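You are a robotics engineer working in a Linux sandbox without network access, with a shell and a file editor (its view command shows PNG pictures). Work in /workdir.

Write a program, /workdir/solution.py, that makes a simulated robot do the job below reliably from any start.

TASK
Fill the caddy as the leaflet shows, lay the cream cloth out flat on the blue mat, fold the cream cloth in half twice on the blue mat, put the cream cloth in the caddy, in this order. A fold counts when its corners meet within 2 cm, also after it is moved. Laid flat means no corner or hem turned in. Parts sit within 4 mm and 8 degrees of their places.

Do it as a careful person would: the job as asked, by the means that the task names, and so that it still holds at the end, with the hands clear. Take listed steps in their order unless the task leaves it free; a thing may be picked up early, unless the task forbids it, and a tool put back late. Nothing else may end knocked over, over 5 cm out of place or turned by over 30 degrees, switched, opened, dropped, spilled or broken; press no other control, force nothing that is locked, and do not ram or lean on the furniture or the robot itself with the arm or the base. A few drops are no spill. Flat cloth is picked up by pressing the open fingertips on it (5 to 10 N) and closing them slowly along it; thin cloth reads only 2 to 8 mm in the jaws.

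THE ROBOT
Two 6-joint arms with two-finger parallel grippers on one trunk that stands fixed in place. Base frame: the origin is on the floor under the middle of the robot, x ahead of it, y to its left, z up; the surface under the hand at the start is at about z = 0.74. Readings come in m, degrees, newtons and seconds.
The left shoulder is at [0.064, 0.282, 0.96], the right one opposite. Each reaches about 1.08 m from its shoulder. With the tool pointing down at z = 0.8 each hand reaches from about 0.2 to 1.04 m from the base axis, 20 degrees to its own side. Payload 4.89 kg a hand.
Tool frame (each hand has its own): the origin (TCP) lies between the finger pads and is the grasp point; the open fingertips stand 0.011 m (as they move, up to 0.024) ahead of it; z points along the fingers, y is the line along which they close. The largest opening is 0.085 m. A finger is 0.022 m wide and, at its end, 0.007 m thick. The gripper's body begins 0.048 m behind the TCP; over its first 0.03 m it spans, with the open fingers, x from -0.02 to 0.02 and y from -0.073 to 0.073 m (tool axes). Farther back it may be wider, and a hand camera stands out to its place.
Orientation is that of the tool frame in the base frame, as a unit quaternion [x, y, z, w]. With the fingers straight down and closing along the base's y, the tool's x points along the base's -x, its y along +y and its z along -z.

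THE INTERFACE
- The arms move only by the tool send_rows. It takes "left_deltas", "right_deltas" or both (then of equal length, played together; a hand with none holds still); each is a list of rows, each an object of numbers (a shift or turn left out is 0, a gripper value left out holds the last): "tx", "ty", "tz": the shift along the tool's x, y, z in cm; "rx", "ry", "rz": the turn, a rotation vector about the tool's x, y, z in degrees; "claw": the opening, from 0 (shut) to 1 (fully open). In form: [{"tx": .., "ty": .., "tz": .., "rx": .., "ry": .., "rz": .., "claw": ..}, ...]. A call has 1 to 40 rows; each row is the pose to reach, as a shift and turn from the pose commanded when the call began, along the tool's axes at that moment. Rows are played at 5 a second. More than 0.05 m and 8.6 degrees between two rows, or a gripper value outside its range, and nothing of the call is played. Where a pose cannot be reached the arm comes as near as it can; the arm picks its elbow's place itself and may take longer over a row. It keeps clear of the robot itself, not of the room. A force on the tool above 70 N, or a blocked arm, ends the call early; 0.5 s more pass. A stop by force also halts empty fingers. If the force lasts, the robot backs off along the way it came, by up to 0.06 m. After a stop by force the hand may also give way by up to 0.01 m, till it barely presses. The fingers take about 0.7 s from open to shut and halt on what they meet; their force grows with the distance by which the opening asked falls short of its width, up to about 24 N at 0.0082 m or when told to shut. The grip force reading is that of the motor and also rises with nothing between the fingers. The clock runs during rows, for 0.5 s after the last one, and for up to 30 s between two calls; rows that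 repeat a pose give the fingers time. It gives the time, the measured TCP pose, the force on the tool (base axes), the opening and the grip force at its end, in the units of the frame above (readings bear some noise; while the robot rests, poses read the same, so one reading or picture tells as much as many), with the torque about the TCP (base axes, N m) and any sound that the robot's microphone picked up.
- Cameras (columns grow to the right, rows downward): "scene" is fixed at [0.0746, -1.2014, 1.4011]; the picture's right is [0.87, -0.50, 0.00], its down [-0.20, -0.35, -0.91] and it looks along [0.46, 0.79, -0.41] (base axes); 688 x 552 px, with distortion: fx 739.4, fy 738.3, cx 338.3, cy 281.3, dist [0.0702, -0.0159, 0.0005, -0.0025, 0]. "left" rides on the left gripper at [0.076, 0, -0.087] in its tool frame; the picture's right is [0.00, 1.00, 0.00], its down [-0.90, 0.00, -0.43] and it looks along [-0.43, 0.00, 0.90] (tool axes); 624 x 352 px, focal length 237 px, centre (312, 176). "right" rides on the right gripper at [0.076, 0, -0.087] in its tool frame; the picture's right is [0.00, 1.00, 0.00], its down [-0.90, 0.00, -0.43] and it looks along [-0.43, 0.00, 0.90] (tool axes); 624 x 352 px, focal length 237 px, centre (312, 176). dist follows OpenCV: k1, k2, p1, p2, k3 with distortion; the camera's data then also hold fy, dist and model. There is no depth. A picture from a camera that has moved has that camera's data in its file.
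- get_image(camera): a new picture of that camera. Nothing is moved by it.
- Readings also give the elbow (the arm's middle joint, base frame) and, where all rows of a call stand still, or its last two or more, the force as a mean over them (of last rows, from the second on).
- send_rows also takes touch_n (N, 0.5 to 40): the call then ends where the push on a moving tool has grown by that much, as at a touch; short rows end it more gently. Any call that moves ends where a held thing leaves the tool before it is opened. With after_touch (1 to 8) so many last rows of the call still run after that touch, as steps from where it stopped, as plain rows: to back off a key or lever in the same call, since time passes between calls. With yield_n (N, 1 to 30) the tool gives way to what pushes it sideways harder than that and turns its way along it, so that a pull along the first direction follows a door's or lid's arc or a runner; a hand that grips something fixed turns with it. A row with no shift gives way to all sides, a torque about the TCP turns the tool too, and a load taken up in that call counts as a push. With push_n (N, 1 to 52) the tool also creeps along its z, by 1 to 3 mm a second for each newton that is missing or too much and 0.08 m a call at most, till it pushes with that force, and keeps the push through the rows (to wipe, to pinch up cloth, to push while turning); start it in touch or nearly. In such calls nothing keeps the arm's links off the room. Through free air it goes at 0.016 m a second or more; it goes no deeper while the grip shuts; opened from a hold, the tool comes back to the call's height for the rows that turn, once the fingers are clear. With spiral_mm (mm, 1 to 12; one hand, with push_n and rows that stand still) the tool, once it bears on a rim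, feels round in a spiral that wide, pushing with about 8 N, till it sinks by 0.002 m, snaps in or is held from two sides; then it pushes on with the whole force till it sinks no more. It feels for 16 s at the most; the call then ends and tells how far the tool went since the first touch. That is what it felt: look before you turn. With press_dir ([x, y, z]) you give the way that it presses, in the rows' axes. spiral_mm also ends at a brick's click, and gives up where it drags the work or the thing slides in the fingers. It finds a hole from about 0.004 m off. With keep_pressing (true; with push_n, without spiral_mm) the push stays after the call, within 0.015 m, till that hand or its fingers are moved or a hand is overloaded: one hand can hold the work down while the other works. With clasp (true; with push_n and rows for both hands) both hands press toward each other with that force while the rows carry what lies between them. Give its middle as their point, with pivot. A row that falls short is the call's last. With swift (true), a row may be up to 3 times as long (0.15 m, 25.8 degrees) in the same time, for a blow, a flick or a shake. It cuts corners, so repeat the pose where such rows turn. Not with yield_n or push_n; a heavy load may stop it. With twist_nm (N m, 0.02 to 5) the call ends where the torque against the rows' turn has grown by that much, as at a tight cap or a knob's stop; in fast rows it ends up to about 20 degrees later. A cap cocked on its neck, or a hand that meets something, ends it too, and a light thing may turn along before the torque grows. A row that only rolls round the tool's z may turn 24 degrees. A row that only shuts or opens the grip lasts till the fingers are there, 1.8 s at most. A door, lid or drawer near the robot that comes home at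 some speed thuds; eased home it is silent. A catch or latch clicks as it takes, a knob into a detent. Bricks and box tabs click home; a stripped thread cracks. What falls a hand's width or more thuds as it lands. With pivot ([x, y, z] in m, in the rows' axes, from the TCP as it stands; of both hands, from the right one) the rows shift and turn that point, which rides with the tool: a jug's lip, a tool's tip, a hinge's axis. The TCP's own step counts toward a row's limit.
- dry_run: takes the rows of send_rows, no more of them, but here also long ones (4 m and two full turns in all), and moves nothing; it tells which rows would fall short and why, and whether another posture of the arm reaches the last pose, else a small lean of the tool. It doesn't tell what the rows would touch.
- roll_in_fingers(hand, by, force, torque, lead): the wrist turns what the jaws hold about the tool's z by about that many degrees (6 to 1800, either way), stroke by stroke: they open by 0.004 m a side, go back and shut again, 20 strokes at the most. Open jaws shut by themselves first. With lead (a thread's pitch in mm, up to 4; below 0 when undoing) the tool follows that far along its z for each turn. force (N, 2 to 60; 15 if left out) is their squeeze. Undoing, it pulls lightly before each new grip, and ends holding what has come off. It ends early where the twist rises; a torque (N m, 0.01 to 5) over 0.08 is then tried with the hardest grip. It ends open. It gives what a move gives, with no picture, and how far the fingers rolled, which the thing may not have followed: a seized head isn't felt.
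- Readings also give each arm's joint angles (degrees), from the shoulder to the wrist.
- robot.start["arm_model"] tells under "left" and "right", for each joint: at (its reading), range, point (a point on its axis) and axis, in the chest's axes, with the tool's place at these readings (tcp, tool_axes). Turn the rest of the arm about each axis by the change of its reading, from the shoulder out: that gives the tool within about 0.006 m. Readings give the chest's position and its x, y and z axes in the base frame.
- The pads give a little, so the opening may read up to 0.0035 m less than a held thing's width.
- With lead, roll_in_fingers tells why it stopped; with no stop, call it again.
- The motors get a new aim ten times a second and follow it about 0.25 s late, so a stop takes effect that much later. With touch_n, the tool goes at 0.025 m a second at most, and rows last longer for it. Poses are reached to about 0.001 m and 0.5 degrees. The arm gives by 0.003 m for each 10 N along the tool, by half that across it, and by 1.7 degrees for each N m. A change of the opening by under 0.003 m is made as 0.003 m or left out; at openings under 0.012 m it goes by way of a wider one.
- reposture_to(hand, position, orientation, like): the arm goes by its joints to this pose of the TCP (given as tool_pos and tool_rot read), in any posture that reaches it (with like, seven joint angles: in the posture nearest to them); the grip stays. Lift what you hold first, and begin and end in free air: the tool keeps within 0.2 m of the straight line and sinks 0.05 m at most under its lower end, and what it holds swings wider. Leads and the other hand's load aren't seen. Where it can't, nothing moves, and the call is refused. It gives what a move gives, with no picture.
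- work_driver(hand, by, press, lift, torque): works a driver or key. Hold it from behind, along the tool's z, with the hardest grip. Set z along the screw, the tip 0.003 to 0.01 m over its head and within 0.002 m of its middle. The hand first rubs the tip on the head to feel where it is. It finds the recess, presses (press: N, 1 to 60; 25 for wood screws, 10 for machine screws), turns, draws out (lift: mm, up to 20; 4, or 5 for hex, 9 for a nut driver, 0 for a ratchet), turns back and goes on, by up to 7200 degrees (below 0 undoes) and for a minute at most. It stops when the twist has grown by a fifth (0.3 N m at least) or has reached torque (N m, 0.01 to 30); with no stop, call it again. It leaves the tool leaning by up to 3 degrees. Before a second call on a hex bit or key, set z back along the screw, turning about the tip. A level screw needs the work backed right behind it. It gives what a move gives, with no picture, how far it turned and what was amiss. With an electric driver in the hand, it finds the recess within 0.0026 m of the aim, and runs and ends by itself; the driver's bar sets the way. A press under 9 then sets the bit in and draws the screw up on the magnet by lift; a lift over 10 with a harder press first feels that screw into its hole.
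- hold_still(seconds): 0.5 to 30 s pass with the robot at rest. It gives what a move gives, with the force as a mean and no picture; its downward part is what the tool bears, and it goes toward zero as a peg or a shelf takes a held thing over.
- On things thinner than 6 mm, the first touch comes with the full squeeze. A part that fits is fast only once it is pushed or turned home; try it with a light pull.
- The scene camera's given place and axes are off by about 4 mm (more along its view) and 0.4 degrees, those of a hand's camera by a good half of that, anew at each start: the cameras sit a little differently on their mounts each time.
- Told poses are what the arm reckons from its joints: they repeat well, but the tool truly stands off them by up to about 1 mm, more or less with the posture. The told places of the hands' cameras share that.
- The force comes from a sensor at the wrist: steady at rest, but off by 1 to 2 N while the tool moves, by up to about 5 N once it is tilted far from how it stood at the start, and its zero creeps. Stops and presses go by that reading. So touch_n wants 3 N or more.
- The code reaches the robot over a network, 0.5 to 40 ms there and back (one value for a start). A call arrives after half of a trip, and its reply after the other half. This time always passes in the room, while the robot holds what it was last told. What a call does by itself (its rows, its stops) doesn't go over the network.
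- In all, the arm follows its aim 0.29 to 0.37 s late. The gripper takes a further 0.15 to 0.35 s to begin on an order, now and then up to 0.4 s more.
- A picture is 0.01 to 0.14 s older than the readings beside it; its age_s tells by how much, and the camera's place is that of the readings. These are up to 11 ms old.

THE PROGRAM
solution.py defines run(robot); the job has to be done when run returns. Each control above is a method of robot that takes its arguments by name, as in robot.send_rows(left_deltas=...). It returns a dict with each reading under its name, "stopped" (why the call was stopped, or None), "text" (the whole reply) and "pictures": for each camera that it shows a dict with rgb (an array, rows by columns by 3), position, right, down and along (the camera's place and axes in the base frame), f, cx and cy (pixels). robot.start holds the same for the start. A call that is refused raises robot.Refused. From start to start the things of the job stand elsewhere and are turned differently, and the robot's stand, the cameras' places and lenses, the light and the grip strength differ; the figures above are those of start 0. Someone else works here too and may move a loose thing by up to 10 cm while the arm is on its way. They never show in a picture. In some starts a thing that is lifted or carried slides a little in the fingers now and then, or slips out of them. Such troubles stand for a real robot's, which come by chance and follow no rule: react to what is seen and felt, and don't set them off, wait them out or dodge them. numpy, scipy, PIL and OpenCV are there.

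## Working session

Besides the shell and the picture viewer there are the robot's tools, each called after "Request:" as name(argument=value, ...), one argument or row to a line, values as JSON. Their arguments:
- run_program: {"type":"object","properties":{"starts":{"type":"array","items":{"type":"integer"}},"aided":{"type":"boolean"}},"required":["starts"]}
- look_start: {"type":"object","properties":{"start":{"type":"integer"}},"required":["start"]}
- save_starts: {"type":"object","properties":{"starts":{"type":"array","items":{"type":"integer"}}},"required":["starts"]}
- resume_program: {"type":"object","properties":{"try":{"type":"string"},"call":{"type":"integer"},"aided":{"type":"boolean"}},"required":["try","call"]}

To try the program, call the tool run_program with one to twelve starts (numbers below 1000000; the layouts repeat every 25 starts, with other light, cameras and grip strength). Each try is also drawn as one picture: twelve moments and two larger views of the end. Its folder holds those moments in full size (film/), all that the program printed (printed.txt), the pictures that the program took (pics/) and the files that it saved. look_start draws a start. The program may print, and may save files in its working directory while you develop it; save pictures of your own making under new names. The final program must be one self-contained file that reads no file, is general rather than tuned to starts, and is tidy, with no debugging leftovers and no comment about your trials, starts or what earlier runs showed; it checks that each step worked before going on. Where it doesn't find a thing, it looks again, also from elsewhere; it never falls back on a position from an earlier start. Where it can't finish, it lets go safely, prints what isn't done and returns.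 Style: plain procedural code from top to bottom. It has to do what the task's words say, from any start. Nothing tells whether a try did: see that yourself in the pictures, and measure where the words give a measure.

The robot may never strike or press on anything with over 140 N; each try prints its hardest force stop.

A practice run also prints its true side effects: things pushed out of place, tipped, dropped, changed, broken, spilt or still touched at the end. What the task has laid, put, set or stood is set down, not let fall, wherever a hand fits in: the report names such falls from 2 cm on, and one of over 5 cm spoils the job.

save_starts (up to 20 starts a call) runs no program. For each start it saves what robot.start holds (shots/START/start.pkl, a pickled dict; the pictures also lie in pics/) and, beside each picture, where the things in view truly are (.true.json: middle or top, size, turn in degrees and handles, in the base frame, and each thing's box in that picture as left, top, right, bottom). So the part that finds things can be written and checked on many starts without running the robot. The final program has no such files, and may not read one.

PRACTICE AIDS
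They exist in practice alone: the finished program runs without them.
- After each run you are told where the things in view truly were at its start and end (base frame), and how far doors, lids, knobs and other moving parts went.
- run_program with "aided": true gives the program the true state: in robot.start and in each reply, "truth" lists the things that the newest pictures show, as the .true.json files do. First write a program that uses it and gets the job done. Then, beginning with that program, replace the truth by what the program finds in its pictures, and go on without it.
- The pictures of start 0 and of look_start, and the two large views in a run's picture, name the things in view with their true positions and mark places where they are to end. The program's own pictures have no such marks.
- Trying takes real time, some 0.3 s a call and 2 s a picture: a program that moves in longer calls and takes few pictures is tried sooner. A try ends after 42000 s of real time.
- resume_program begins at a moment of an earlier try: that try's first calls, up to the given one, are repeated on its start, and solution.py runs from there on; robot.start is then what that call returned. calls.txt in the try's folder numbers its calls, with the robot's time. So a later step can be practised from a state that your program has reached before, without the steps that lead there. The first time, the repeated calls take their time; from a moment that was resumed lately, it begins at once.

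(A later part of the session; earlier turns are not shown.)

```bash
cd /workdir; cat dev/devlog.py dev/s6.py dev/v.py dev/c1.py dev/build.py
```

```text
import os, time
np.set_printoptions(precision=4, suppress=True, linewidth=200)
_NAMES = {'starch bottle': 'blue starch bottle', 'stain stick': 'yellow stain stick', 'clothes brush': 'round clothes brush', 'lint roll': 'green lint roll', 'stopper': 'orange stopper'}
def log(*a):
    t = S['now']['time'] if 'now' in S else 0
    line = f'{t:6.1f} ' + ' '.join(f'{x:.4g}' if isinstance(x, float) else str(x) for x in a)
    if 'robot' in S:
        with open('log.txt', 'a') as f: f.write(line + '\n')
    elif S.get('verbose'): print(line)
def truth_of(part, place, rot):
    name = _NAMES[part.name] if part else 'caddy'
    T = [t for t in S.get('truth') or [] if t['name'] == name and 'centre' in t]
    if not T: return ''
    c = middle_of(part, place, rot) if part else place + UP * 0.032
    return f"| err {np.round((c - T[0]['centre']) * 1000, 1)} tilt {T[0]['tilt']}"
def true_cloth():
    T = [t for t in S.get('truth') or S['now'].get('truth') or [] if t['name'] == 'cream cloth']
    return T[0] if T else None
def variant():
    return int(os.getcwd().split('start')[-1]) // 25
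def dump(hand, reply):
    import pickle, inspect
    S['truth'] = reply.get('truth')
    S['n'] = S.get('n', 0) + 1
    d = {k: v for k, v in S.items() if k not in ('robot', 'now', 'held')}
    d['now'] = {k: v for k, v in S['now'].items() if k not in ('pictures', 'arm_model')}
    if 'held' in S: d['held'] = (S['held'][0], S['held'][1].name, *S['held'][2:])
    who = [f.function for f in inspect.stack()[2:5] if f.function != 'look_from'][0]
    pickle.dump((hand, dict(reply['pictures'][hand]), d), open(f"d{S['n']:03d}_{who}.pkl", 'wb'))
def restore(robot, f):
    import pickle, glob
    d = pickle.load(open(sorted(glob.glob('/workdir/runs/' + f))[-1], 'rb'))[2]
    S.clear(); S.update(d); S.update(robot=robot, now=robot.start)
    if 'held' in S: S['held'] = (S['held'][0], {p.name: p for p in PARTS}[S['held'][1]], *S['held'][2:])
def cloth_truth():
    T = [t for t in (S['now'].get('truth') or []) if t['name'] == 'cream cloth']
    T = T or [t for t in (S.get('truth') or []) if t['name'] == 'cream cloth']
    return T[0] if T else None
def cloth_report(seen=None):
    t = cloth_truth()
    if t is None: return ''
    C = np.array(t['own_corners'])[[1, 2, 3, 0]]
    s = f"true {np.round((C - S['mat']) * 1000).astype(int).tolist()} open {t['lies_open']} top {t['top_z']}"
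    D = np.linalg.norm(C[:, None] - C[None], axis=-1) * 1000
    if D.max() < 120:
        return f"at {np.round((C.mean(0) - S['mat']) * 1000).astype(int).tolist()} {np.round((C - C.mean(0)) * 1000).astype(int).tolist()} top {t['top_z']} SPREAD {D.max():.0f}"
    elif D[1, 2] < 100: s += f" B-T near {np.round((C[3] - C[0]) * 1000)} far {np.round((C[2] - C[1])[:2] * 1000)}"
    elif D[0, 1] < 150: s += f" PAIRS {np.round((C[0] - C[1])[:2] * 1000)} {np.round((C[3] - C[2])[:2] * 1000)}"
    else: s += f" sides {D[0,1]:.0f} {D[1,2]:.0f} {D[2,3]:.0f} {D[3,0]:.0f}"
    if seen is not None: s += f" seen-true {np.round((seen - C[:, :2]) * 1000).astype(int).tolist()}"
    return s
def quick_start(robot):
    """skips the parts: mat, caddy from the truth, cameras calibrated on the mat"""
    S.clear()
    S.update(robot=robot, now=robot.start, mount={hand: np.zeros(6) for hand in HANDS}, parts={}, filled=0)
    S['mat'] = np.array([t for t in robot.start['truth'] if t['name'] == 'blue mat'][0]['top'])
    S['caddy'] = at(S['mat'][:2] + (-0.015, -0.37), TABLE_Z), Rot.identity()
    for hand, side in HANDS.items():
        calibrate(hand, mat_outline, S['mat'], Rot.identity(), (0.0003, 0.0003, 0, 0, 0, 0),
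              [((0, 0.05 * side, 0.24), down(0, -20)), ((0, 0.02 * side, 0.19), down(-90 * side, -10)), ((0, 0.02 * side, 0.19), down(-45 * side, 5))])
    locate_edge()
def spread_true():
    C = np.array(cloth_truth()['own_corners'])
    return np.linalg.norm(C[:, None] - C[None], axis=-1).max()
def from_truth(robot, mat):
    """state for resuming an unaided try"""
    S.clear()
    S.update(robot=robot, now=robot.start, mount={hand: np.zeros(6) for hand in HANDS}, parts={}, filled=5, done=3)
    S['mat'] = at(mat, MAT_Z); S['edge'] = mat[0] - 0.215
    S['caddy'] = at(S['mat'][:2] + (-0.015, -0.37), TABLE_Z), Rot.identity()
    S['parts'].update({part.name: (seat_of(part), Rot.identity()) for part in PARTS})
    S['leaflet'] = at(S['mat'][:2] + (0.27, 0), TABLE_Z), Rot.identity()
def snap(name, hand='left'):
    r = S['robot'].get_image(camera=hand)
    S['truth'] = r.get('truth')
    cv2.imwrite(f'snap_{name}.png', np.asarray(r['pictures'][hand]['rgb'])[..., ::-1])
    log('snap', name, cloth_report())
def run(robot):
    import glob
    s = int(os.getcwd().split('start')[-1])
    restore(robot, sorted(glob.glob(f'/workdir/runs/096_start{s}/d*see_cloth.pkl'))[-3][14:])
    outline = S['cloth']
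    near = corners_of(outline)[0]
    crease = edge_at(outline, near + (0.03, 0.08), np.array([0, 1.0]))
    grips = {'left': crease[1] - 0.018, 'right': near[1] + 0.017}
    hang, end = CLOTH_SIZE[0] - 0.018, np.array([S['mat'][0] - MAT_HALF[0], near[1]])
    snap('00l'); snap('00r', 'right')

    def held_at(x, height, lean, toward=(0, 0)):
        ways = flatwise({hand: end + (x, y - near[1]) for hand, y in grips.items()}, MAT_Z + height, lean)
        ways['left'] = (ways['left'][0] + SKEW * np.array([toward[0], 0, toward[1]]), *ways['left'][1:])
        return ways

    def folded_back(angles):
        return [held_at(0.031 + 0.115 * (1 + np.cos(a)), 0.009 + 0.09 * np.sin(a), np.degrees(a) / 2 - 45, (-np.cos(a), -np.sin(a)))
                for a in np.radians(angles)]

    together(held_at(-0.01, 0.09, 15), held_at(0, hang + 0.02, 0, (0, -1)), step=0.02)
    log('  hang', cloth_report())
    snap('01l'); snap('01r', 'right')
    together(held_at(0.005, hang - 0.005, 0, (0, -1)), held_at(0.095, hang - 0.055, 0, (-0.3, -1)), held_at(0.21, 0.11, 0, (-0.7, -0.7)), step=0.015)
    snap('02l'); snap('02r', 'right')
    end = end + (0.012, 0)
    together(*folded_back(range(90, 151, 15)), step=0.015)
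    seen = cloth_outline(look('right'))
    if seen is not None:
        end = seen[np.argmax(seen @ (-1, -1) - (np.linalg.norm(seen - end, axis=1) > 0.05))]
    log('  end', end - S['mat'][:2], cloth_report())
    together(*folded_back((165, 180)), step=0.01)
    log('  placed', cloth_report())
    snap('03l'); snap('03r', 'right')
    slip_off(HANDS)
    outline = see_cloth(end + (0.07, 0.085))
    if STOW: stow(outline)
SKEW = 0.007
STOW = True

def run(robot):
    quick_start(robot)
    S.update(filled=0, done=0)
    S['leaflet'] = at(S['mat'][:2] + (0.23, -0.05), TABLE_Z), Rot.identity()
    S['cloth'] = np.array([[0, 0], [1, 0], [1, 1], [0, 1.]]); S['filled'] = 5
    S['steps'] = 1
    try:
        fold_and_stow()
    except Trouble as trouble:
        log('GAVE UP', trouble)
_locate_caddy = locate_caddy
def locate_caddy():
    _locate_caddy(); S['parts'] = {}
"""build.py dev [extra files replacing 90_run] | build.py final"""
import glob, sys, re, ast
files = sorted(glob.glob('/workdir/src/*.py'))
if sys.argv[1] == 'dev':
    s = ''.join(open(f).read() for f in files + ['/workdir/dev/devlog.py'] + sys.argv[2:])
else:
    s = ''.join(open(f).read() for f in files)
    drop = set()
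    for n in ast.walk(ast.parse(s)):
        if isinstance(n, ast.Expr) and isinstance(n.value, ast.Call) and getattr(n.value.func, 'id', '') == 'log':
            drop |= set(range(n.lineno, n.end_lineno + 1))
    s = ''.join(l for k, l in enumerate(s.splitlines(True), 1) if k not in drop and '# DEV' not in l)
compile(s, 'solution.py', 'exec')
open('/workdir/solution.py', 'w').write(s)
print(len(s.splitlines()), 'lines')
```

```bash
cd /workdir; ls runs | tail -20; cat runs/097_start212/log.txt | cut -c1-400; sed -n 280,320p runs/097_start212/calls.txt | cut -c1-260
```

```text
090_start210
090_start211
091_start200
092_start200
093_start200
094_start200
095_start200
096_start200
096_start201
096_start202
096_start203
096_start204
096_start206
096_start208
096_start209
096_start211
096_start212
096_start217
096_start218
097_start212
 474.1 snap 00l true [[-216, -25, 19], [52, -24, 1], [44, -23, 1], [-218, -30, 21]] open 0.5 top 0.765 B-T near [-2. -5.  2.] far [-8.  1.]
 474.1 snap 00r true [[-216, -25, 19], [52, -24, 1], [44, -23, 1], [-218, -30, 21]] open 0.5 top 0.765 B-T near [-2. -5.  2.] far [-8.  1.]
 475.9   SETTLED stopped in row 7 (right hand): the held thing left the tool; the commanded pose is now the measured one [(0.002, array(27.)), (0.0, array(21.9))]
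 479.1   hang true [[-229, 153, 163], [-115, 98, 1], [-129, 94, 1], [-229, 168, 164]] open 0.12 top 1.036 B-T near [ 0. 15.  1.] far [-14.  -4.]
 479.1 snap 01l true [[-229, 153, 163], [-115, 98, 1], [-129, 94, 1], [-229, 168, 164]] open 0.12 top 1.036 B-T near [ 0. 15.  1.] far [-14.  -4.]
 479.1 snap 01r true [[-229, 153, 163], [-115, 98, 1], [-129, 94, 1], [-229, 168, 164]] open 0.12 top 1.036 B-T near [ 0. 15.  1.] far [-14.  -4.]
 483.7 snap 02l at [-81, 89, 5] [[64, -21, 6], [-34, 9, -4], [-50, 4, -4], [19, 7, 0]] top 0.863 SPREAD 117
 483.7 snap 02r at [-81, 89, 5] [[64, -21, 6], [-34, 9, -4], [-50, 4, -4], [19, 7, 0]] top 0.863 SPREAD 117
 487.5   end [-0.168  -0.1595] at [-88, 84, 1] [[55, -36, 0], [-27, 14, 0], [-43, 9, 0], [16, 12, 1]] top 0.808 SPREAD 108
 489.5   placed at [-89, 84, 1] [[54, -35, 0], [-26, 14, 0], [-42, 9, 0], [15, 13, 1]] top 0.786 SPREAD 106
 489.5 snap 03l at [-89, 84, 1] [[54, -35, 0], [-26, 14, 0], [-42, 9, 0], [15, 13, 1]] top 0.786 SPREAD 106
 489.5 snap 03r at [-89, 84, 1] [[54, -35, 0], [-26, 14, 0], [-42, 9, 0], [15, 13, 1]] top 0.786 SPREAD 106
 496.3   cloth 0.02269 at [-89, 85, 1] [[54, -36, 0], [-26, 12, 0], [-42, 8, 0], [15, 16, 1]] top 0.783 SPREAD 106
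 509.7   pushed 0.083 [ 1.3  0.1 -0.6] at [-160, 99, 0] [[35, -46, 1], [-16, 14, 1], [-31, 16, -3], [13, 16, 2]] top 0.79 SPREAD 91
 515.7   overhang 0.007 at [-161, 97, 0] [[30, -51, 1], [-15, 16, 1], [-30, 17, -3], [15, 17, 2]] top 0.786 SPREAD 91
 525.6   pushed 0.0965 [ 1.2 -0.2  0. ] at [-176, 98, -1] [[27, -50, 2], [-14, 15, -2], [-29, 17, -2], [14, 19, 3]] top 0.789 SPREAD 87
 531.6   overhang 0.022 at [-176, 98, -1] [[27, -51, 2], [-13, 15, -2], [-28, 17, -2], [15, 18, 4]] top 0.787 SPREAD 88
 548.1   scooped at [-182, 97, 0] [[25, -53, 1], [-17, 14, -3], [-30, 23, -3], [20, 18, 5]] top 0.785 SPREAD 94
 548.1   hold? [(0.0079, array(8.9))]
 550.5   turned [-0.0932  0.4306  0.0106] at [-125, 66, 3] [[55, -16, -2], [-29, -9, -3], [-25, -5, 5], [0, 29, 2]] top 0.785 SPREAD 85
 559.0   laid 0.0079 at [-20, -421, 2] [[62, 4, 0], [-23, -13, -1], [-35, -16, 2], [-3, 26, 1]] top 0.786 SPREAD 100
 559.0   hold? [(0.0079, array(8.9))]
 566.2   END at [-20, -422, 2] [[63, 6, 0], [-24, -12, -1], [-35, -22, -1], [-3, 27, 1]] top 0.786 SPREAD 102
 566.2   in bin 0.4356 0
280 460.0 s send_rows
281 465.4 s send_rows
282 465.4 s get_image
283 465.6 s get_image
284 468.4 s send_rows
285 469.8 s send_rows
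286 473.0 s send_rows
287 474.1 s send_rows
288 474.1 s get_image
289 474.2 s get_image
290 475.9 s send_rows
291 479.1 s send_rows
292 479.1 s get_image
293 479.1 s get_image
294 483.7 s send_rows
295 483.8 s get_image
296 483.8 s get_image
297 487.5 s send_rows
298 487.5 s get_image
299 489.5 s send_rows
300 489.5 s get_image
301 489.5 s get_image
302 492.1 s send_rows
303 496.3 s send_rows
304 496.3 s get_image
305 496.4 s get_image
306 500.4 s send_rows
307 500.4 s get_image
308 505.0 s send_rows
309 506.3 s send_rows
310 509.7 s send_rows
311 511.3 s send_rows
312 515.7 s send_rows
313 515.7 s get_image
314 520.3 s send_rows
315 521.8 s send_rows
316 525.6 s send_rows
317 527.2 s send_rows
318 531.6 s send_rows
319 531.6 s get_image
320 538.1 s send_rows
```

```bash
cd /workdir; grep -h -A0 "SETTLED" runs/09[0-6]*/log.txt runs/08*/log.txt | cut -c1-250 | head -40; echo; grep -l "SETTLED" runs/*/log.txt | wc -l; ls -d runs/0[7-9]* | wc -l
```

```text
 547.1   SETTLED stopped in row 13 (left hand): the held thing left the tool; the commanded pose is now the measured one [(0.0065, array(0.1)), (0.0061, array(0.))]
--
 440.0   SETTLED stopped in row 12 (right hand): the held thing left the tool; the commanded pose is now the measured one [(0.0119, array(1.7))]
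--
 125.0   SETTLED stopped in row 13 (left hand): the held thing left the tool; the commanded pose is now the measured one [(0.0065, array(0.1)), (0.0056, array(0.2))]
--
 128.5   SETTLED stopped in row 13 (right hand): the held thing left the tool; the commanded pose is now the measured one [(0.006, array(0.1)), (0.0069, array(0.))]
--
 168.9   SETTLED stopped in row 13 (right hand): the held thing left the tool; the commanded pose is now the measured one [(0.0056, array(0.1)), (0.0067, array(0.))]
--
 199.4   SETTLED stopped in row 12 (right hand): the held thing left the tool; the commanded pose is now the measured one [(0.0141, array(0.))]
--
 179.2   SETTLED stopped in row 13 (right hand): the held thing left the tool; the commanded pose is now the measured one [(0.0033, array(1.3)), (0.0069, array(0.1))]
--
 128.3   SETTLED stopped in row 13 (right hand): the held thing left the tool; the commanded pose is now the measured one [(0.0032, array(0.)), (0.0068, array(0.))]
--
 203.7   SETTLED stopped in row 12 (right hand): the held thing left the tool; the commanded pose is now the measured one [(0.0052, array(0.))]

41
140
```

```bash
cd /workdir; cat dev/g.sh; for s in 200 201 202 203 204 206 208 209 211 212 217 218; do echo "== $s"; awk '/STEP second_fold/{f=1} f' runs/096_start$s/log.txt | grep -E "scooped|hang|end |placed|cloth |pushed|END" | cut -c8-190; done
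```

```text
#!/bin/bash
# g.sh RUN regex [starts]: compact log lines
r=$1; re=$2; shift 2
for d in runs/${r}_start*; do s=${d##*start}; [ $# -gt 0 ] && ! [[ " $* " == *" $s "* ]] && continue
echo "== $s"; grep -E "$re" $d/log.txt | sed -E 's/array\(([^)]*)\)/\1/g; s/np.float64\(([^)]*)\)/\1/g; s/, /,/g; s/ +/ /g; s/ open [0-9.]+//; s/top 0\./top /; s/\[ /[/g; s/\. / /g; s/\.\]/]/g; s/ seen-true.*//' | cut -c1-${W:-200}; done
== 200
  scooped true [[-215, 21, 19], [52, 24, 1], [44, 24, 1], [-215, 16, 19]] open 0.51 top 0.764 B-T near [ 0. -5.  0.] far [-8.  0.]
  hang true [[-179, 21, 301], [-189, 24, 21], [-189, 29, 26], [-180, 17, 302]] open 0.06 top 1.047 B-T near [-1. -4.  1.] far [0. 5.]
  end [-0.1769  0.024 ] at [-153, 23, 35] [[25, -2, 34], [-24, 1, -34], [-23, 9, -33], [24, -7, 34]] top 0.814 SPREAD 84
  placed at [-167, 26, 11] [[10, 1, 9], [-10, -3, -10], [-9, 6, -9], [10, -4, 9]] top 0.767 SPREAD 28
  cloth 0.0246 at [-174, 26, 3] [[6, 1, 3], [-4, -3, -2], [-5, 6, -1], [1, -4, 0]] top 0.763 SPREAD 13
  pushed 0.06 [ 0.1 -0.5  0.3] at [-232, 32, -6] [[5, 1, 4], [-2, -2, -2], [-3, 5, -1], [0, -3, 1]] top 0.774 SPREAD 10
  overhang 0.021 at [-232, 32, -6] [[6, 1, 4], [-2, -2, -2], [-4, 5, -1], [-1, -3, 1]] top 0.764 SPREAD 11
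  scooped at [-225, 33, 20] [[3, 0, -1], [-1, -2, -1], [-2, 5, 1], [-1, -4, 1]] top 0.765 SPREAD 9
  END at [21, -442, 3] [[0, 5, 1], [3, 1, -1], [-4, -2, -1], [3, -3, -1]] top 0.77 SPREAD 9
== 201
  scooped true [[-215, -75, 19], [50, -74, 1], [42, -73, 1], [-216, -78, 19]] open 0.51 top 0.765 B-T near [-1. -3.  0.] far [-8.  1.]
  hang true [[-179, -76, 300], [-190, -66, 20], [-190, -62, 26], [-180, -79, 302]] open 0.06 top 1.047 B-T near [-1. -3.  2.] far [0. 4.]
  end [-0.1708 -0.068 ] at [-150, -71, 35] [[22, -6, 33], [-20, 3, -34], [-23, 11, -33], [21, -9, 33]] top 0.814 SPREAD 82
  placed at [-161, -65, 11] [[11, -1, 9], [-9, -2, -10], [-12, 7, -9], [10, -3, 9]] top 0.779 SPREAD 30
  cloth 0.02407 at [-169, -63, 5] [[4, 1, 9], [0, -4, -4], [-4, 5, -3], [1, -2, -2]] top 0.778 SPREAD 15
  pushed 0.066 [0.5 0.3 0.5] at [-232, -60, -7] [[1, 0, 6], [3, -4, -1], [-1, 4, -3], [-3, -1, -2]] top 0.779 SPREAD 10
  overhang 0.02 at [-232, -60, -7] [[1, 0, 6], [2, -4, -1], [-1, 4, -2], [-3, -1, -2]] top 0.776 SPREAD 9
  scooped at [-226, -58, 21] [[1, 0, 1], [2, -4, -5], [0, 5, -1], [-3, 0, 4]] top 0.776 SPREAD 11
  END at [18, -443, 3] [[0, 2, 1], [4, 5, -1], [-4, -1, -1], [-1, -6, 0]] top 0.779 SPREAD 12
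== 202
  scooped true [[-214, -39, 20], [54, -38, 1], [49, -36, 1], [-215, -44, 19]] open 0.51 top 0.764 B-T near [-1. -5. -1.] far [-5.  2.]
  hang true [[-179, -40, 300], [-181, -42, 22], [-181, -36, 24], [-179, -45, 301]] open 0.05 top 1.046 B-T near [ 0. -5.  1.] far [0. 6.]
  end [-0.1716 -0.039 ] at [-152, -39, 34] [[22, 0, 34], [-20, -1, -33], [-23, 6, -33], [21, -5, 34]] top 0.812 SPREAD 81
  placed at [-162, -36, 11] [[11, 2, 10], [-10, -3, -10], [-10, 5, -9], [10, -3, 10]] top 0.766 SPREAD 29
  cloth 0.02478 at [-168, -37, 3] [[8, 1, 4], [-4, -3, -2], [-8, 5, -2], [4, -4, 0]] top 0.762 SPREAD 18
  pushed 0.064 [ 1.9 -0.3  1.5] at [-231, -32, -7] [[6, 1, 7], [-2, -3, -4], [-5, 5, -6], [2, -3, 2]] top 0.77 SPREAD 17
  overhang 0.022 at [-231, -32, -6] [[6, 1, 7], [-3, -3, -5], [-6, 5, -6], [1, -3, 2]] top 0.762 SPREAD 18
  scooped at [-225, -29, 22] [[4, 0, -2], [0, -3, -1], [-4, 5, 4], [1, -3, 1]] top 0.77 SPREAD 11
  END at [19, -445, 3] [[-1, 7, 2], [4, 1, 0], [-5, -6, -1], [1, -3, 0]] top 0.763 SPREAD 14
== 203
  scooped true [[-214, -39, 20], [46, -39, 1], [44, -36, 1], [-214, -44, 20]] open 0.5 top 0.765 B-T near [ 0. -5.  0.] far [-2.  3.]
  hang true [[-181, -41, 299], [-190, -33, 25], [-194, -30, 25], [-181, -46, 301]] open 0.06 top 1.045 B-T near [ 0. -5.  2.] far [-4.  3.]
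  end [-0.1751 -0.031 ] at [-152, -36, 36] [[23, -4, 33], [-22, 3, -33], [-23, 9, -33], [22, -9, 33]] top 0.814 SPREAD 82
  placed at [-165, -29, 12] [[11, 3, 9], [-10, -3, -9], [-11, 3, -9], [10, -2, 9]] top 0.766 SPREAD 28
  cloth 0.02446 at [-174, -29, 3] [[6, 3, 3], [-1, -3, -1], [-5, 3, -1], [0, -2, 0]] top 0.761 SPREAD 12
  pushed 0.061 [-0.5 -1.5 -0.2] at [-226, -28, -2] [[4, 3, 1], [1, -3, -1], [-5, 3, -1], [-2, -2, -1]] top 0.769 SPREAD 9
  overhang 0.017 at [-226, -28, -3] [[4, 3, 3], [1, -3, 0], [-5, 3, -1], [-1, -2, 0]] top 0.765 SPREAD 10
  pushed 0.0645 [-0.6 -1.   0.1] at [-231, -28, -6] [[4, 3, 4], [1, -4, 0], [-3, 3, -2], [0, -1, -1]] top 0.769 SPREAD 9
  overhang 0.021 at [-231, -28, -6] [[4, 3, 4], [1, -4, 0], [-3, 3, -2], [0, -1, -1]] top 0.766 SPREAD 9
  scooped at [-226, -27, 21] [[2, 2, -1], [1, -4, -4], [-2, 3, 1], [-1, -1, 3]] top 0.768 SPREAD 9
  END at [17, -445, 3] [[-2, 6, 2], [7, 3, 0], [-3, -4, -1], [-1, -5, 0]] top 0.769 SPREAD 12
== 204
  scooped true [[-213, -24, 17], [52, -21, 1], [44, -21, 1], [-214, -29, 17]] open 0.51 top 0.765 B-T near [-1. -5.  0.] far [-8.  0.]
  hang true [[-181, -25, 297], [-186, -12, 18], [-187, -8, 24], [-181, -30, 299]] open 0.05 top 1.046 B-T near [ 0. -5.  2.] far [-1.  4.]
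  end [-0.1723 -0.012 ] at [-149, -19, 34] [[23, -6, 32], [-22, 7, -33], [-22, 12, -32], [22, -11, 32]] top 0.816 SPREAD 81
  placed at [-162, -10, 10] [[10, 3, 10], [-10, -3, -9], [-10, 3, -8], [10, -3, 9]] top 0.777 SPREAD 28
  cloth 0.02339 at [-171, -9, 3] [[2, 3, 4], [-1, -4, -2], [-3, 3, -1], [2, -1, 0]] top 0.778 SPREAD 10
  pushed 0.065 [ 0.1 -0.8 -0.3] at [-226, -6, -2] [[1, 2, 3], [1, -5, -2], [-1, 2, -1], [0, -1, 0]] top 0.781 SPREAD 9
  overhang 0.014 at [-226, -6, -2] [[1, 2, 3], [2, -5, -2], [-2, 2, -1], [-1, -1, 0]] top 0.775 SPREAD 9
  pushed 0.0715 [-0.2 -1.1  0. ] at [-234, -6, -5] [[-1, 3, 3], [2, -4, -2], [-1, 2, -2], [-1, 0, -1]] top 0.781 SPREAD 9
  overhang 0.021 at [-234, -6, -5] [[-1, 3, 3], [2, -4, -2], [-1, 2, -2], [-1, -1, -1]] top 0.774 SPREAD 9
  scooped at [-230, -3, 25] [[-2, 3, 4], [4, -6, -5], [3, 1, -3], [-4, 1, 4]] top 0.773 SPREAD 14
  END at [19, -448, 3] [[-4, 0, 2], [5, 3, -1], [-1, 1, 0], [-2, -5, -1]] top 0.765 SPREAD 11
== 206
  scooped true [[-215, -69, 20], [52, -69, 1], [45, -67, 1], [-215, -74, 19]] open 0.5 top 0.764 B-T near [ 0. -5. -1.] far [-7.  2.]
  hang true [[-179, -68, 300], [-196, -61, 20], [-195, -57, 23], [-179, -73, 301]] open 0.06 top 1.045 B-T near [ 0. -5.  1.] far [1. 4.]
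  end [-0.1735 -0.062 ] at [-152, -64, 35] [[23, -5, 33], [-22, 1, -34], [-24, 11, -33], [22, -9, 33]] top 0.813 SPREAD 83
  placed at [-164, -58, 11] [[11, 2, 9], [-9, -5, -10], [-10, 5, -9], [10, -3, 9]] top 0.776 SPREAD 28
  cloth 0.02423 at [-171, -58, 4] [[5, 2, 4], [-2, -4, -3], [-6, 6, -2], [4, -3, 3]] top 0.776 SPREAD 14
  pushed 0.0635 [-1.  -1.2  2.2] at [-218, -66, 1] [[3, 2, 6], [0, -4, -4], [-5, 5, -3], [4, -3, 0]] top 0.777 SPREAD 12
  overhang 0.011 at [-218, -66, 1] [[3, 2, 6], [-1, -4, -4], [-6, 5, -3], [3, -3, 1]] top 0.774 SPREAD 13
  pushed 0.073 [-1.1 -1.2  2.3] at [-227, -62, -1] [[3, 2, 5], [0, -5, -3], [-5, 5, -3], [3, -3, 1]] top 0.776 SPREAD 12
  overhang 0.019 at [-227, -62, -1] [[3, 2, 6], [-1, -4, -3], [-6, 6, -3], [2, -3, 1]] top 0.774 SPREAD 13
  scooped at [-226, -58, 20] [[0, 3, 2], [1, -5, -5], [-2, 6, 2], [0, -3, 1]] top 0.774 SPREAD 13
  END at [17, -443, 3] [[-3, 2, 1], [9, 5, -1], [-5, -3, -1], [0, -3, 0]] top 0.774 SPREAD 16
== 208
  scooped true [[-215, 20, 19], [51, 22, 1], [42, 23, 1], [-216, 15, 18]] open 0.5 top 0.765 B-T near [-1. -5. -1.] far [-9.  1.]
  hang true [[-180, 22, 298], [-193, 34, 17], [-193, 38, 24], [-181, 17, 299]] open 0.06 top 1.046 B-T near [-1. -5.  1.] far [0. 4.]
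  end [-0.1698  0.031 ] at [-150, 25, 34] [[20, -5, 32], [-22, 5, -33], [-19, 10, -32], [19, -10, 33]] top 0.813 SPREAD 79
  placed at [-160, 33, 11] [[10, 3, 9], [-12, -3, -10], [-9, 3, -8], [9, -2, 9]] top 0.775 SPREAD 30
  cloth 0.0236 at [-168, 33, 5] [[5, 3, 5], [-3, -4, -4], [-2, 2, -3], [0, -2, 3]] top 0.774 SPREAD 14
  pushed 0.068 [-0.2  1.  -0.2] at [-220, 36, -1] [[3, 3, 3], [0, -3, -2], [0, 1, -1], [-2, -2, 1]] top 0.78 SPREAD 8
  overhang 0.004 at [-220, 36, -1] [[3, 3, 3], [-1, -4, -2], [-1, 1, -1], [-2, -2, 1]] top 0.776 SPREAD 9
  pushed 0.0845 [-0.6  1.  -0.6] at [-240, 39, -8] [[2, 3, 4], [0, -3, -3], [0, 2, -2], [-3, -1, 0]] top 0.783 SPREAD 9
  overhang 0.023 at [-240, 38, -8] [[2, 3, 4], [0, -3, -3], [0, 1, -2], [-3, -1, 0]] top 0.777 SPREAD 9
  scooped at [-232, 41, 24] [[1, 3, 1], [1, -4, -3], [1, 1, -2], [-2, -1, 3]] top 0.776 SPREAD 8
  END at [18, -448, 3] [[-3, 2, 2], [5, 2, -1], [0, 1, 0], [0, -5, 0]] top 0.777 SPREAD 9
== 209
  scooped true [[-215, 19, 18], [49, 22, 1], [40, 23, 1], [-216, 14, 18]] open 0.5 top 0.766 B-T near [-1. -5.  0.] far [-9.  1.]
  hang true [[-179, 18, 298], [-189, 32, 19], [-189, 35, 25], [-179, 13, 299]] open 0.05 top 1.047 B-T near [ 0. -5.  1.] far [0. 3.]
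  end [-0.1736  0.034 ] at [-151, 25, 34] [[22, -7, 33], [-23, 8, -33], [-20, 12, -32], [21, -12, 33]] top 0.813 SPREAD 82
  placed at [-163, 36, 10] [[9, 2, 10], [-11, -2, -9], [-8, 1, -8], [9, -3, 9]] top 0.776 SPREAD 28
  cloth 0.02318 at [-173, 37, 5] [[0, 5, 9], [-1, -4, -4], [-1, 0, -3], [0, -1, -1]] top 0.777 SPREAD 16
  pushed 0.063 [-0.5 -0.1 -0.7] at [-229, 41, -2] [[-2, 5, 7], [4, -5, -2], [3, -1, 0], [-4, 0, -3]] top 0.781 SPREAD 15
  overhang 0.017 at [-229, 41, -2] [[-2, 4, 7], [3, -5, -2], [3, -1, 0], [-5, 0, -3]] top 0.776 SPREAD 14
  pushed 0.0665 [-0.5 -0.2 -1. ] at [-234, 41, -5] [[-3, 5, 7], [4, -5, -2], [3, -1, 0], [-4, 1, -5]] top 0.782 SPREAD 15
  overhang 0.023 at [-233, 41, -5] [[-2, 4, 8], [4, -5, -2], [3, -1, 0], [-4, 1, -5]] top 0.775 SPREAD 15
  scooped at [-228, 44, 23] [[-2, 5, 4], [5, -6, -6], [4, -2, -5], [-7, 3, 7]] top 0.775 SPREAD 19
  END at [14, -446, 3] [[-4, -1, 1], [4, 8, -1], [3, 5, 1], [-4, -10, -1]] top 0.764 SPREAD 20
== 211
  scooped true [[-215, 19, 20], [50, 22, 1], [42, 23, 1], [-216, 14, 19]] open 0.5 top 0.765 B-T near [-1. -5. -1.] far [-8.  1.]
  hang true [[-179, 20, 300], [-196, 32, 22], [-195, 36, 26], [-179, 15, 302]] open 0.06 top 1.048 B-T near [ 0. -5.  2.] far [1. 4.]
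  end [-0.1682  0.029 ] at [-149, 25, 35] [[20, -5, 33], [-19, 3, -34], [-21, 12, -33], [19, -9, 34]] top 0.815 SPREAD 82
  placed at [-159, 31, 11] [[10, 1, 10], [-9, -4, -10], [-11, 6, -9], [9, -4, 10]] top 0.779 SPREAD 29
  cloth 0.02357 at [-169, 32, 5] [[2, 3, 9], [1, -5, -4], [-4, 5, -3], [0, -4, -1]] top 0.779 SPREAD 15
  pushed 0.068 [-1.4  0.2  0.2] at [-226, 35, -1] [[0, 3, 6], [4, -5, -2], [-1, 5, -2], [-3, -2, -1]] top 0.783 SPREAD 12
  overhang 0.012 at [-226, 34, -1] [[1, 2, 6], [4, -5, -2], [-1, 5, -2], [-3, -2, -1]] top 0.777 SPREAD 11
  pushed 0.0765 [-1.3  0.6  0.5] at [-236, 36, -8] [[-1, 3, 7], [4, -5, -1], [0, 5, -4], [-3, -2, -4]] top 0.783 SPREAD 12
  overhang 0.021 at [-236, 35, -9] [[-2, 2, 7], [4, -5, 0], [0, 5, -3], [-4, -2, -3]] top 0.778 SPREAD 12
  scooped at [-229, 38, 25] [[-1, 2, 3], [5, -5, -8], [1, 4, -2], [-5, -1, 6]] top 0.778 SPREAD 18
  END at [16, -450, 3] [[-2, 0, 1], [7, 7, -1], [-5, 0, -1], [-2, -8, -1]] top 0.78 SPREAD 17
== 212
  scooped true [[-216, -25, 19], [52, -24, 1], [44, -23, 1], [-218, -30, 21]] open 0.5 top 0.765 B-T near [-2. -5.  2.] far [-8.  1.]
  hang true [[-179, -24, 299], [-193, -13, 20], [-193, -10, 25], [-180, -29, 303]] open 0.06 top 1.047 B-T near [-1. -5.  4.] far [0. 3.]
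  end [-0.172 -0.015] at [-152, -20, 35] [[22, -4, 32], [-21, 5, -34], [-21, 10, -33], [20, -9, 35]] top 0.816 SPREAD 82
  placed at [-164, -13, 12] [[10, 3, 10], [-9, -3, -11], [-9, 3, -10], [8, -3, 11]] top 0.775 SPREAD 29
  cloth 0.02366 at [-173, -12, 5] [[1, 5, 11], [0, -4, -4], [-2, 1, -3], [0, -2, -2]] top 0.776 SPREAD 18
  pushed 0.0645 [1.6 0.1 0.3] at [-228, -8, -1] [[0, 4, 5], [4, -5, -2], [1, 0, -1], [-6, 0, -2]] top 0.78 SPREAD 12
  overhang 0.015 at [-228, -8, -1] [[0, 4, 6], [4, -5, -2], [1, 0, -1], [-6, 0, -2]] top 0.773 SPREAD 13
  pushed 0.07 [ 1.3 -1.1 -0.8] at [-235, -8, -6] [[-1, 4, 8], [5, -5, -2], [2, 0, -1], [-5, 1, -4]] top 0.781 SPREAD 15
  overhang 0.021 at [-235, -8, -7] [[-1, 4, 7], [5, -5, -1], [2, 0, -1], [-6, 1, -4]] top 0.774 SPREAD 13
  scooped at [-229, -6, 22] [[-1, 4, 2], [5, -5, -7], [2, 0, -2], [-6, 2, 7]] top 0.773 SPREAD 19
  END at [15, -444, 3] [[-3, 3, 1], [5, 10, -1], [1, -1, -1], [-4, -12, -1]] top 0.764 SPREAD 23
== 217
  scooped true [[-215, -127, 18], [50, -122, 1], [42, -116, 1], [-216, -130, 19]] open 0.51 top 0.766 B-T near [-1. -3.  1.] far [-8.  6.]
  hang true [[-180, -125, 299], [-182, -112, 20], [-187, -106, 25], [-180, -129, 302]] open 0.06 top 1.048 B-T near [ 0. -4.  3.] far [-5.  6.]
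  end [-0.1788 -0.114 ] at [-153, -119, 35] [[25, -6, 33], [-26, 5, -34], [-22, 12, -33], [24, -10, 34]] top 0.816 SPREAD 86
  placed at [-169, -112, 12] [[9, 1, 11], [-11, -3, -11], [-8, 6, -10], [8, -4, 12]] top 0.777 SPREAD 30
  cloth 0.02312 at [-179, -111, 6] [[1, 3, 7], [-1, -4, -5], [0, 4, -4], [-1, -3, 1]] top 0.777 SPREAD 14
  pushed 0.0565 [ 2.  -1.5 -2. ] at [-229, -109, 0] [[-2, 2, 7], [2, -4, -3], [3, 3, -2], [-4, -2, -3]] top 0.782 SPREAD 12
  overhang 0.017 at [-229, -109, 0] [[-1, 2, 7], [2, -4, -3], [3, 3, -2], [-4, -2, -2]] top 0.775 SPREAD 12
  pushed 0.06 [ 2.  -1.8 -2.1] at [-234, -109, -4] [[-2, 2, 8], [3, -4, -3], [3, 3, -1], [-4, -2, -2]] top 0.78 SPREAD 13
  overhang 0.021 at [-234, -109, -3] [[-2, 2, 8], [3, -4, -3], [3, 3, -2], [-4, -2, -2]] top 0.775 SPREAD 13
  scooped at [-229, -106, 23] [[-2, 2, 3], [4, -5, -6], [4, 3, -5], [-6, 1, 6]] top 0.774 SPREAD 17
  END at [14, -446, 3] [[-3, -2, 1], [6, 5, -1], [-2, 6, 0], [-2, -9, -1]] top 0.773 SPREAD 16
== 218
  scooped true [[-216, -20, 21], [53, -17, 1], [43, -15, 1], [-217, -24, 21]] open 0.5 top 0.765 B-T near [-1. -4.  0.] far [-10.   2.]
  hang true [[-180, -18, 301], [-190, -12, 20], [-191, -6, 26], [-180, -22, 303]] open 0.06 top 1.047 B-T near [ 0. -4.  2.] far [-1.  6.]
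  end [-0.1692 -0.014 ] at [-150, -15, 35] [[21, -4, 33], [-19, 1, -34], [-23, 12, -33], [19, -8, 34]] top 0.814 SPREAD 82
  placed at [-160, -10, 12] [[10, 0, 10], [-9, -4, -11], [-10, 6, -10], [9, -4, 10]] top 0.778 SPREAD 29
  cloth 0.02422 at [-166, -11, 4] [[6, -1, 3], [-2, -3, -3], [-6, 7, -2], [3, -5, 0]] top 0.777 SPREAD 15
  pushed 0.068 [0.8 0.5 0.9] at [-218, -13, -1] [[4, 0, 3], [-1, -2, -2], [-5, 7, -1], [2, -4, 0]] top 0.779 SPREAD 13
  overhang 0.011 at [-218, -13, -1] [[4, 0, 3], [-1, -2, -2], [-5, 7, -1], [2, -4, 0]] top 0.775 SPREAD 13
  pushed 0.0775 [ 0.7 -0.1  0.1] at [-228, -12, -6] [[4, 0, 4], [-1, -3, -2], [-5, 7, -2], [1, -4, 2]] top 0.778 SPREAD 13
  overhang 0.02 at [-228, -12, -6] [[4, 0, 4], [-1, -3, -2], [-5, 7, -2], [1, -4, 2]] top 0.774 SPREAD 13
  scooped at [-225, -9, 18] [[3, -1, 1], [-3, -2, -5], [-2, 7, 3], [2, -5, 2]] top 0.775 SPREAD 13
  END at [19, -443, 3] [[0, 4, 1], [5, 3, -1], [-8, -4, -1], [3, -3, -1]] top 0.776 SPREAD 15
```

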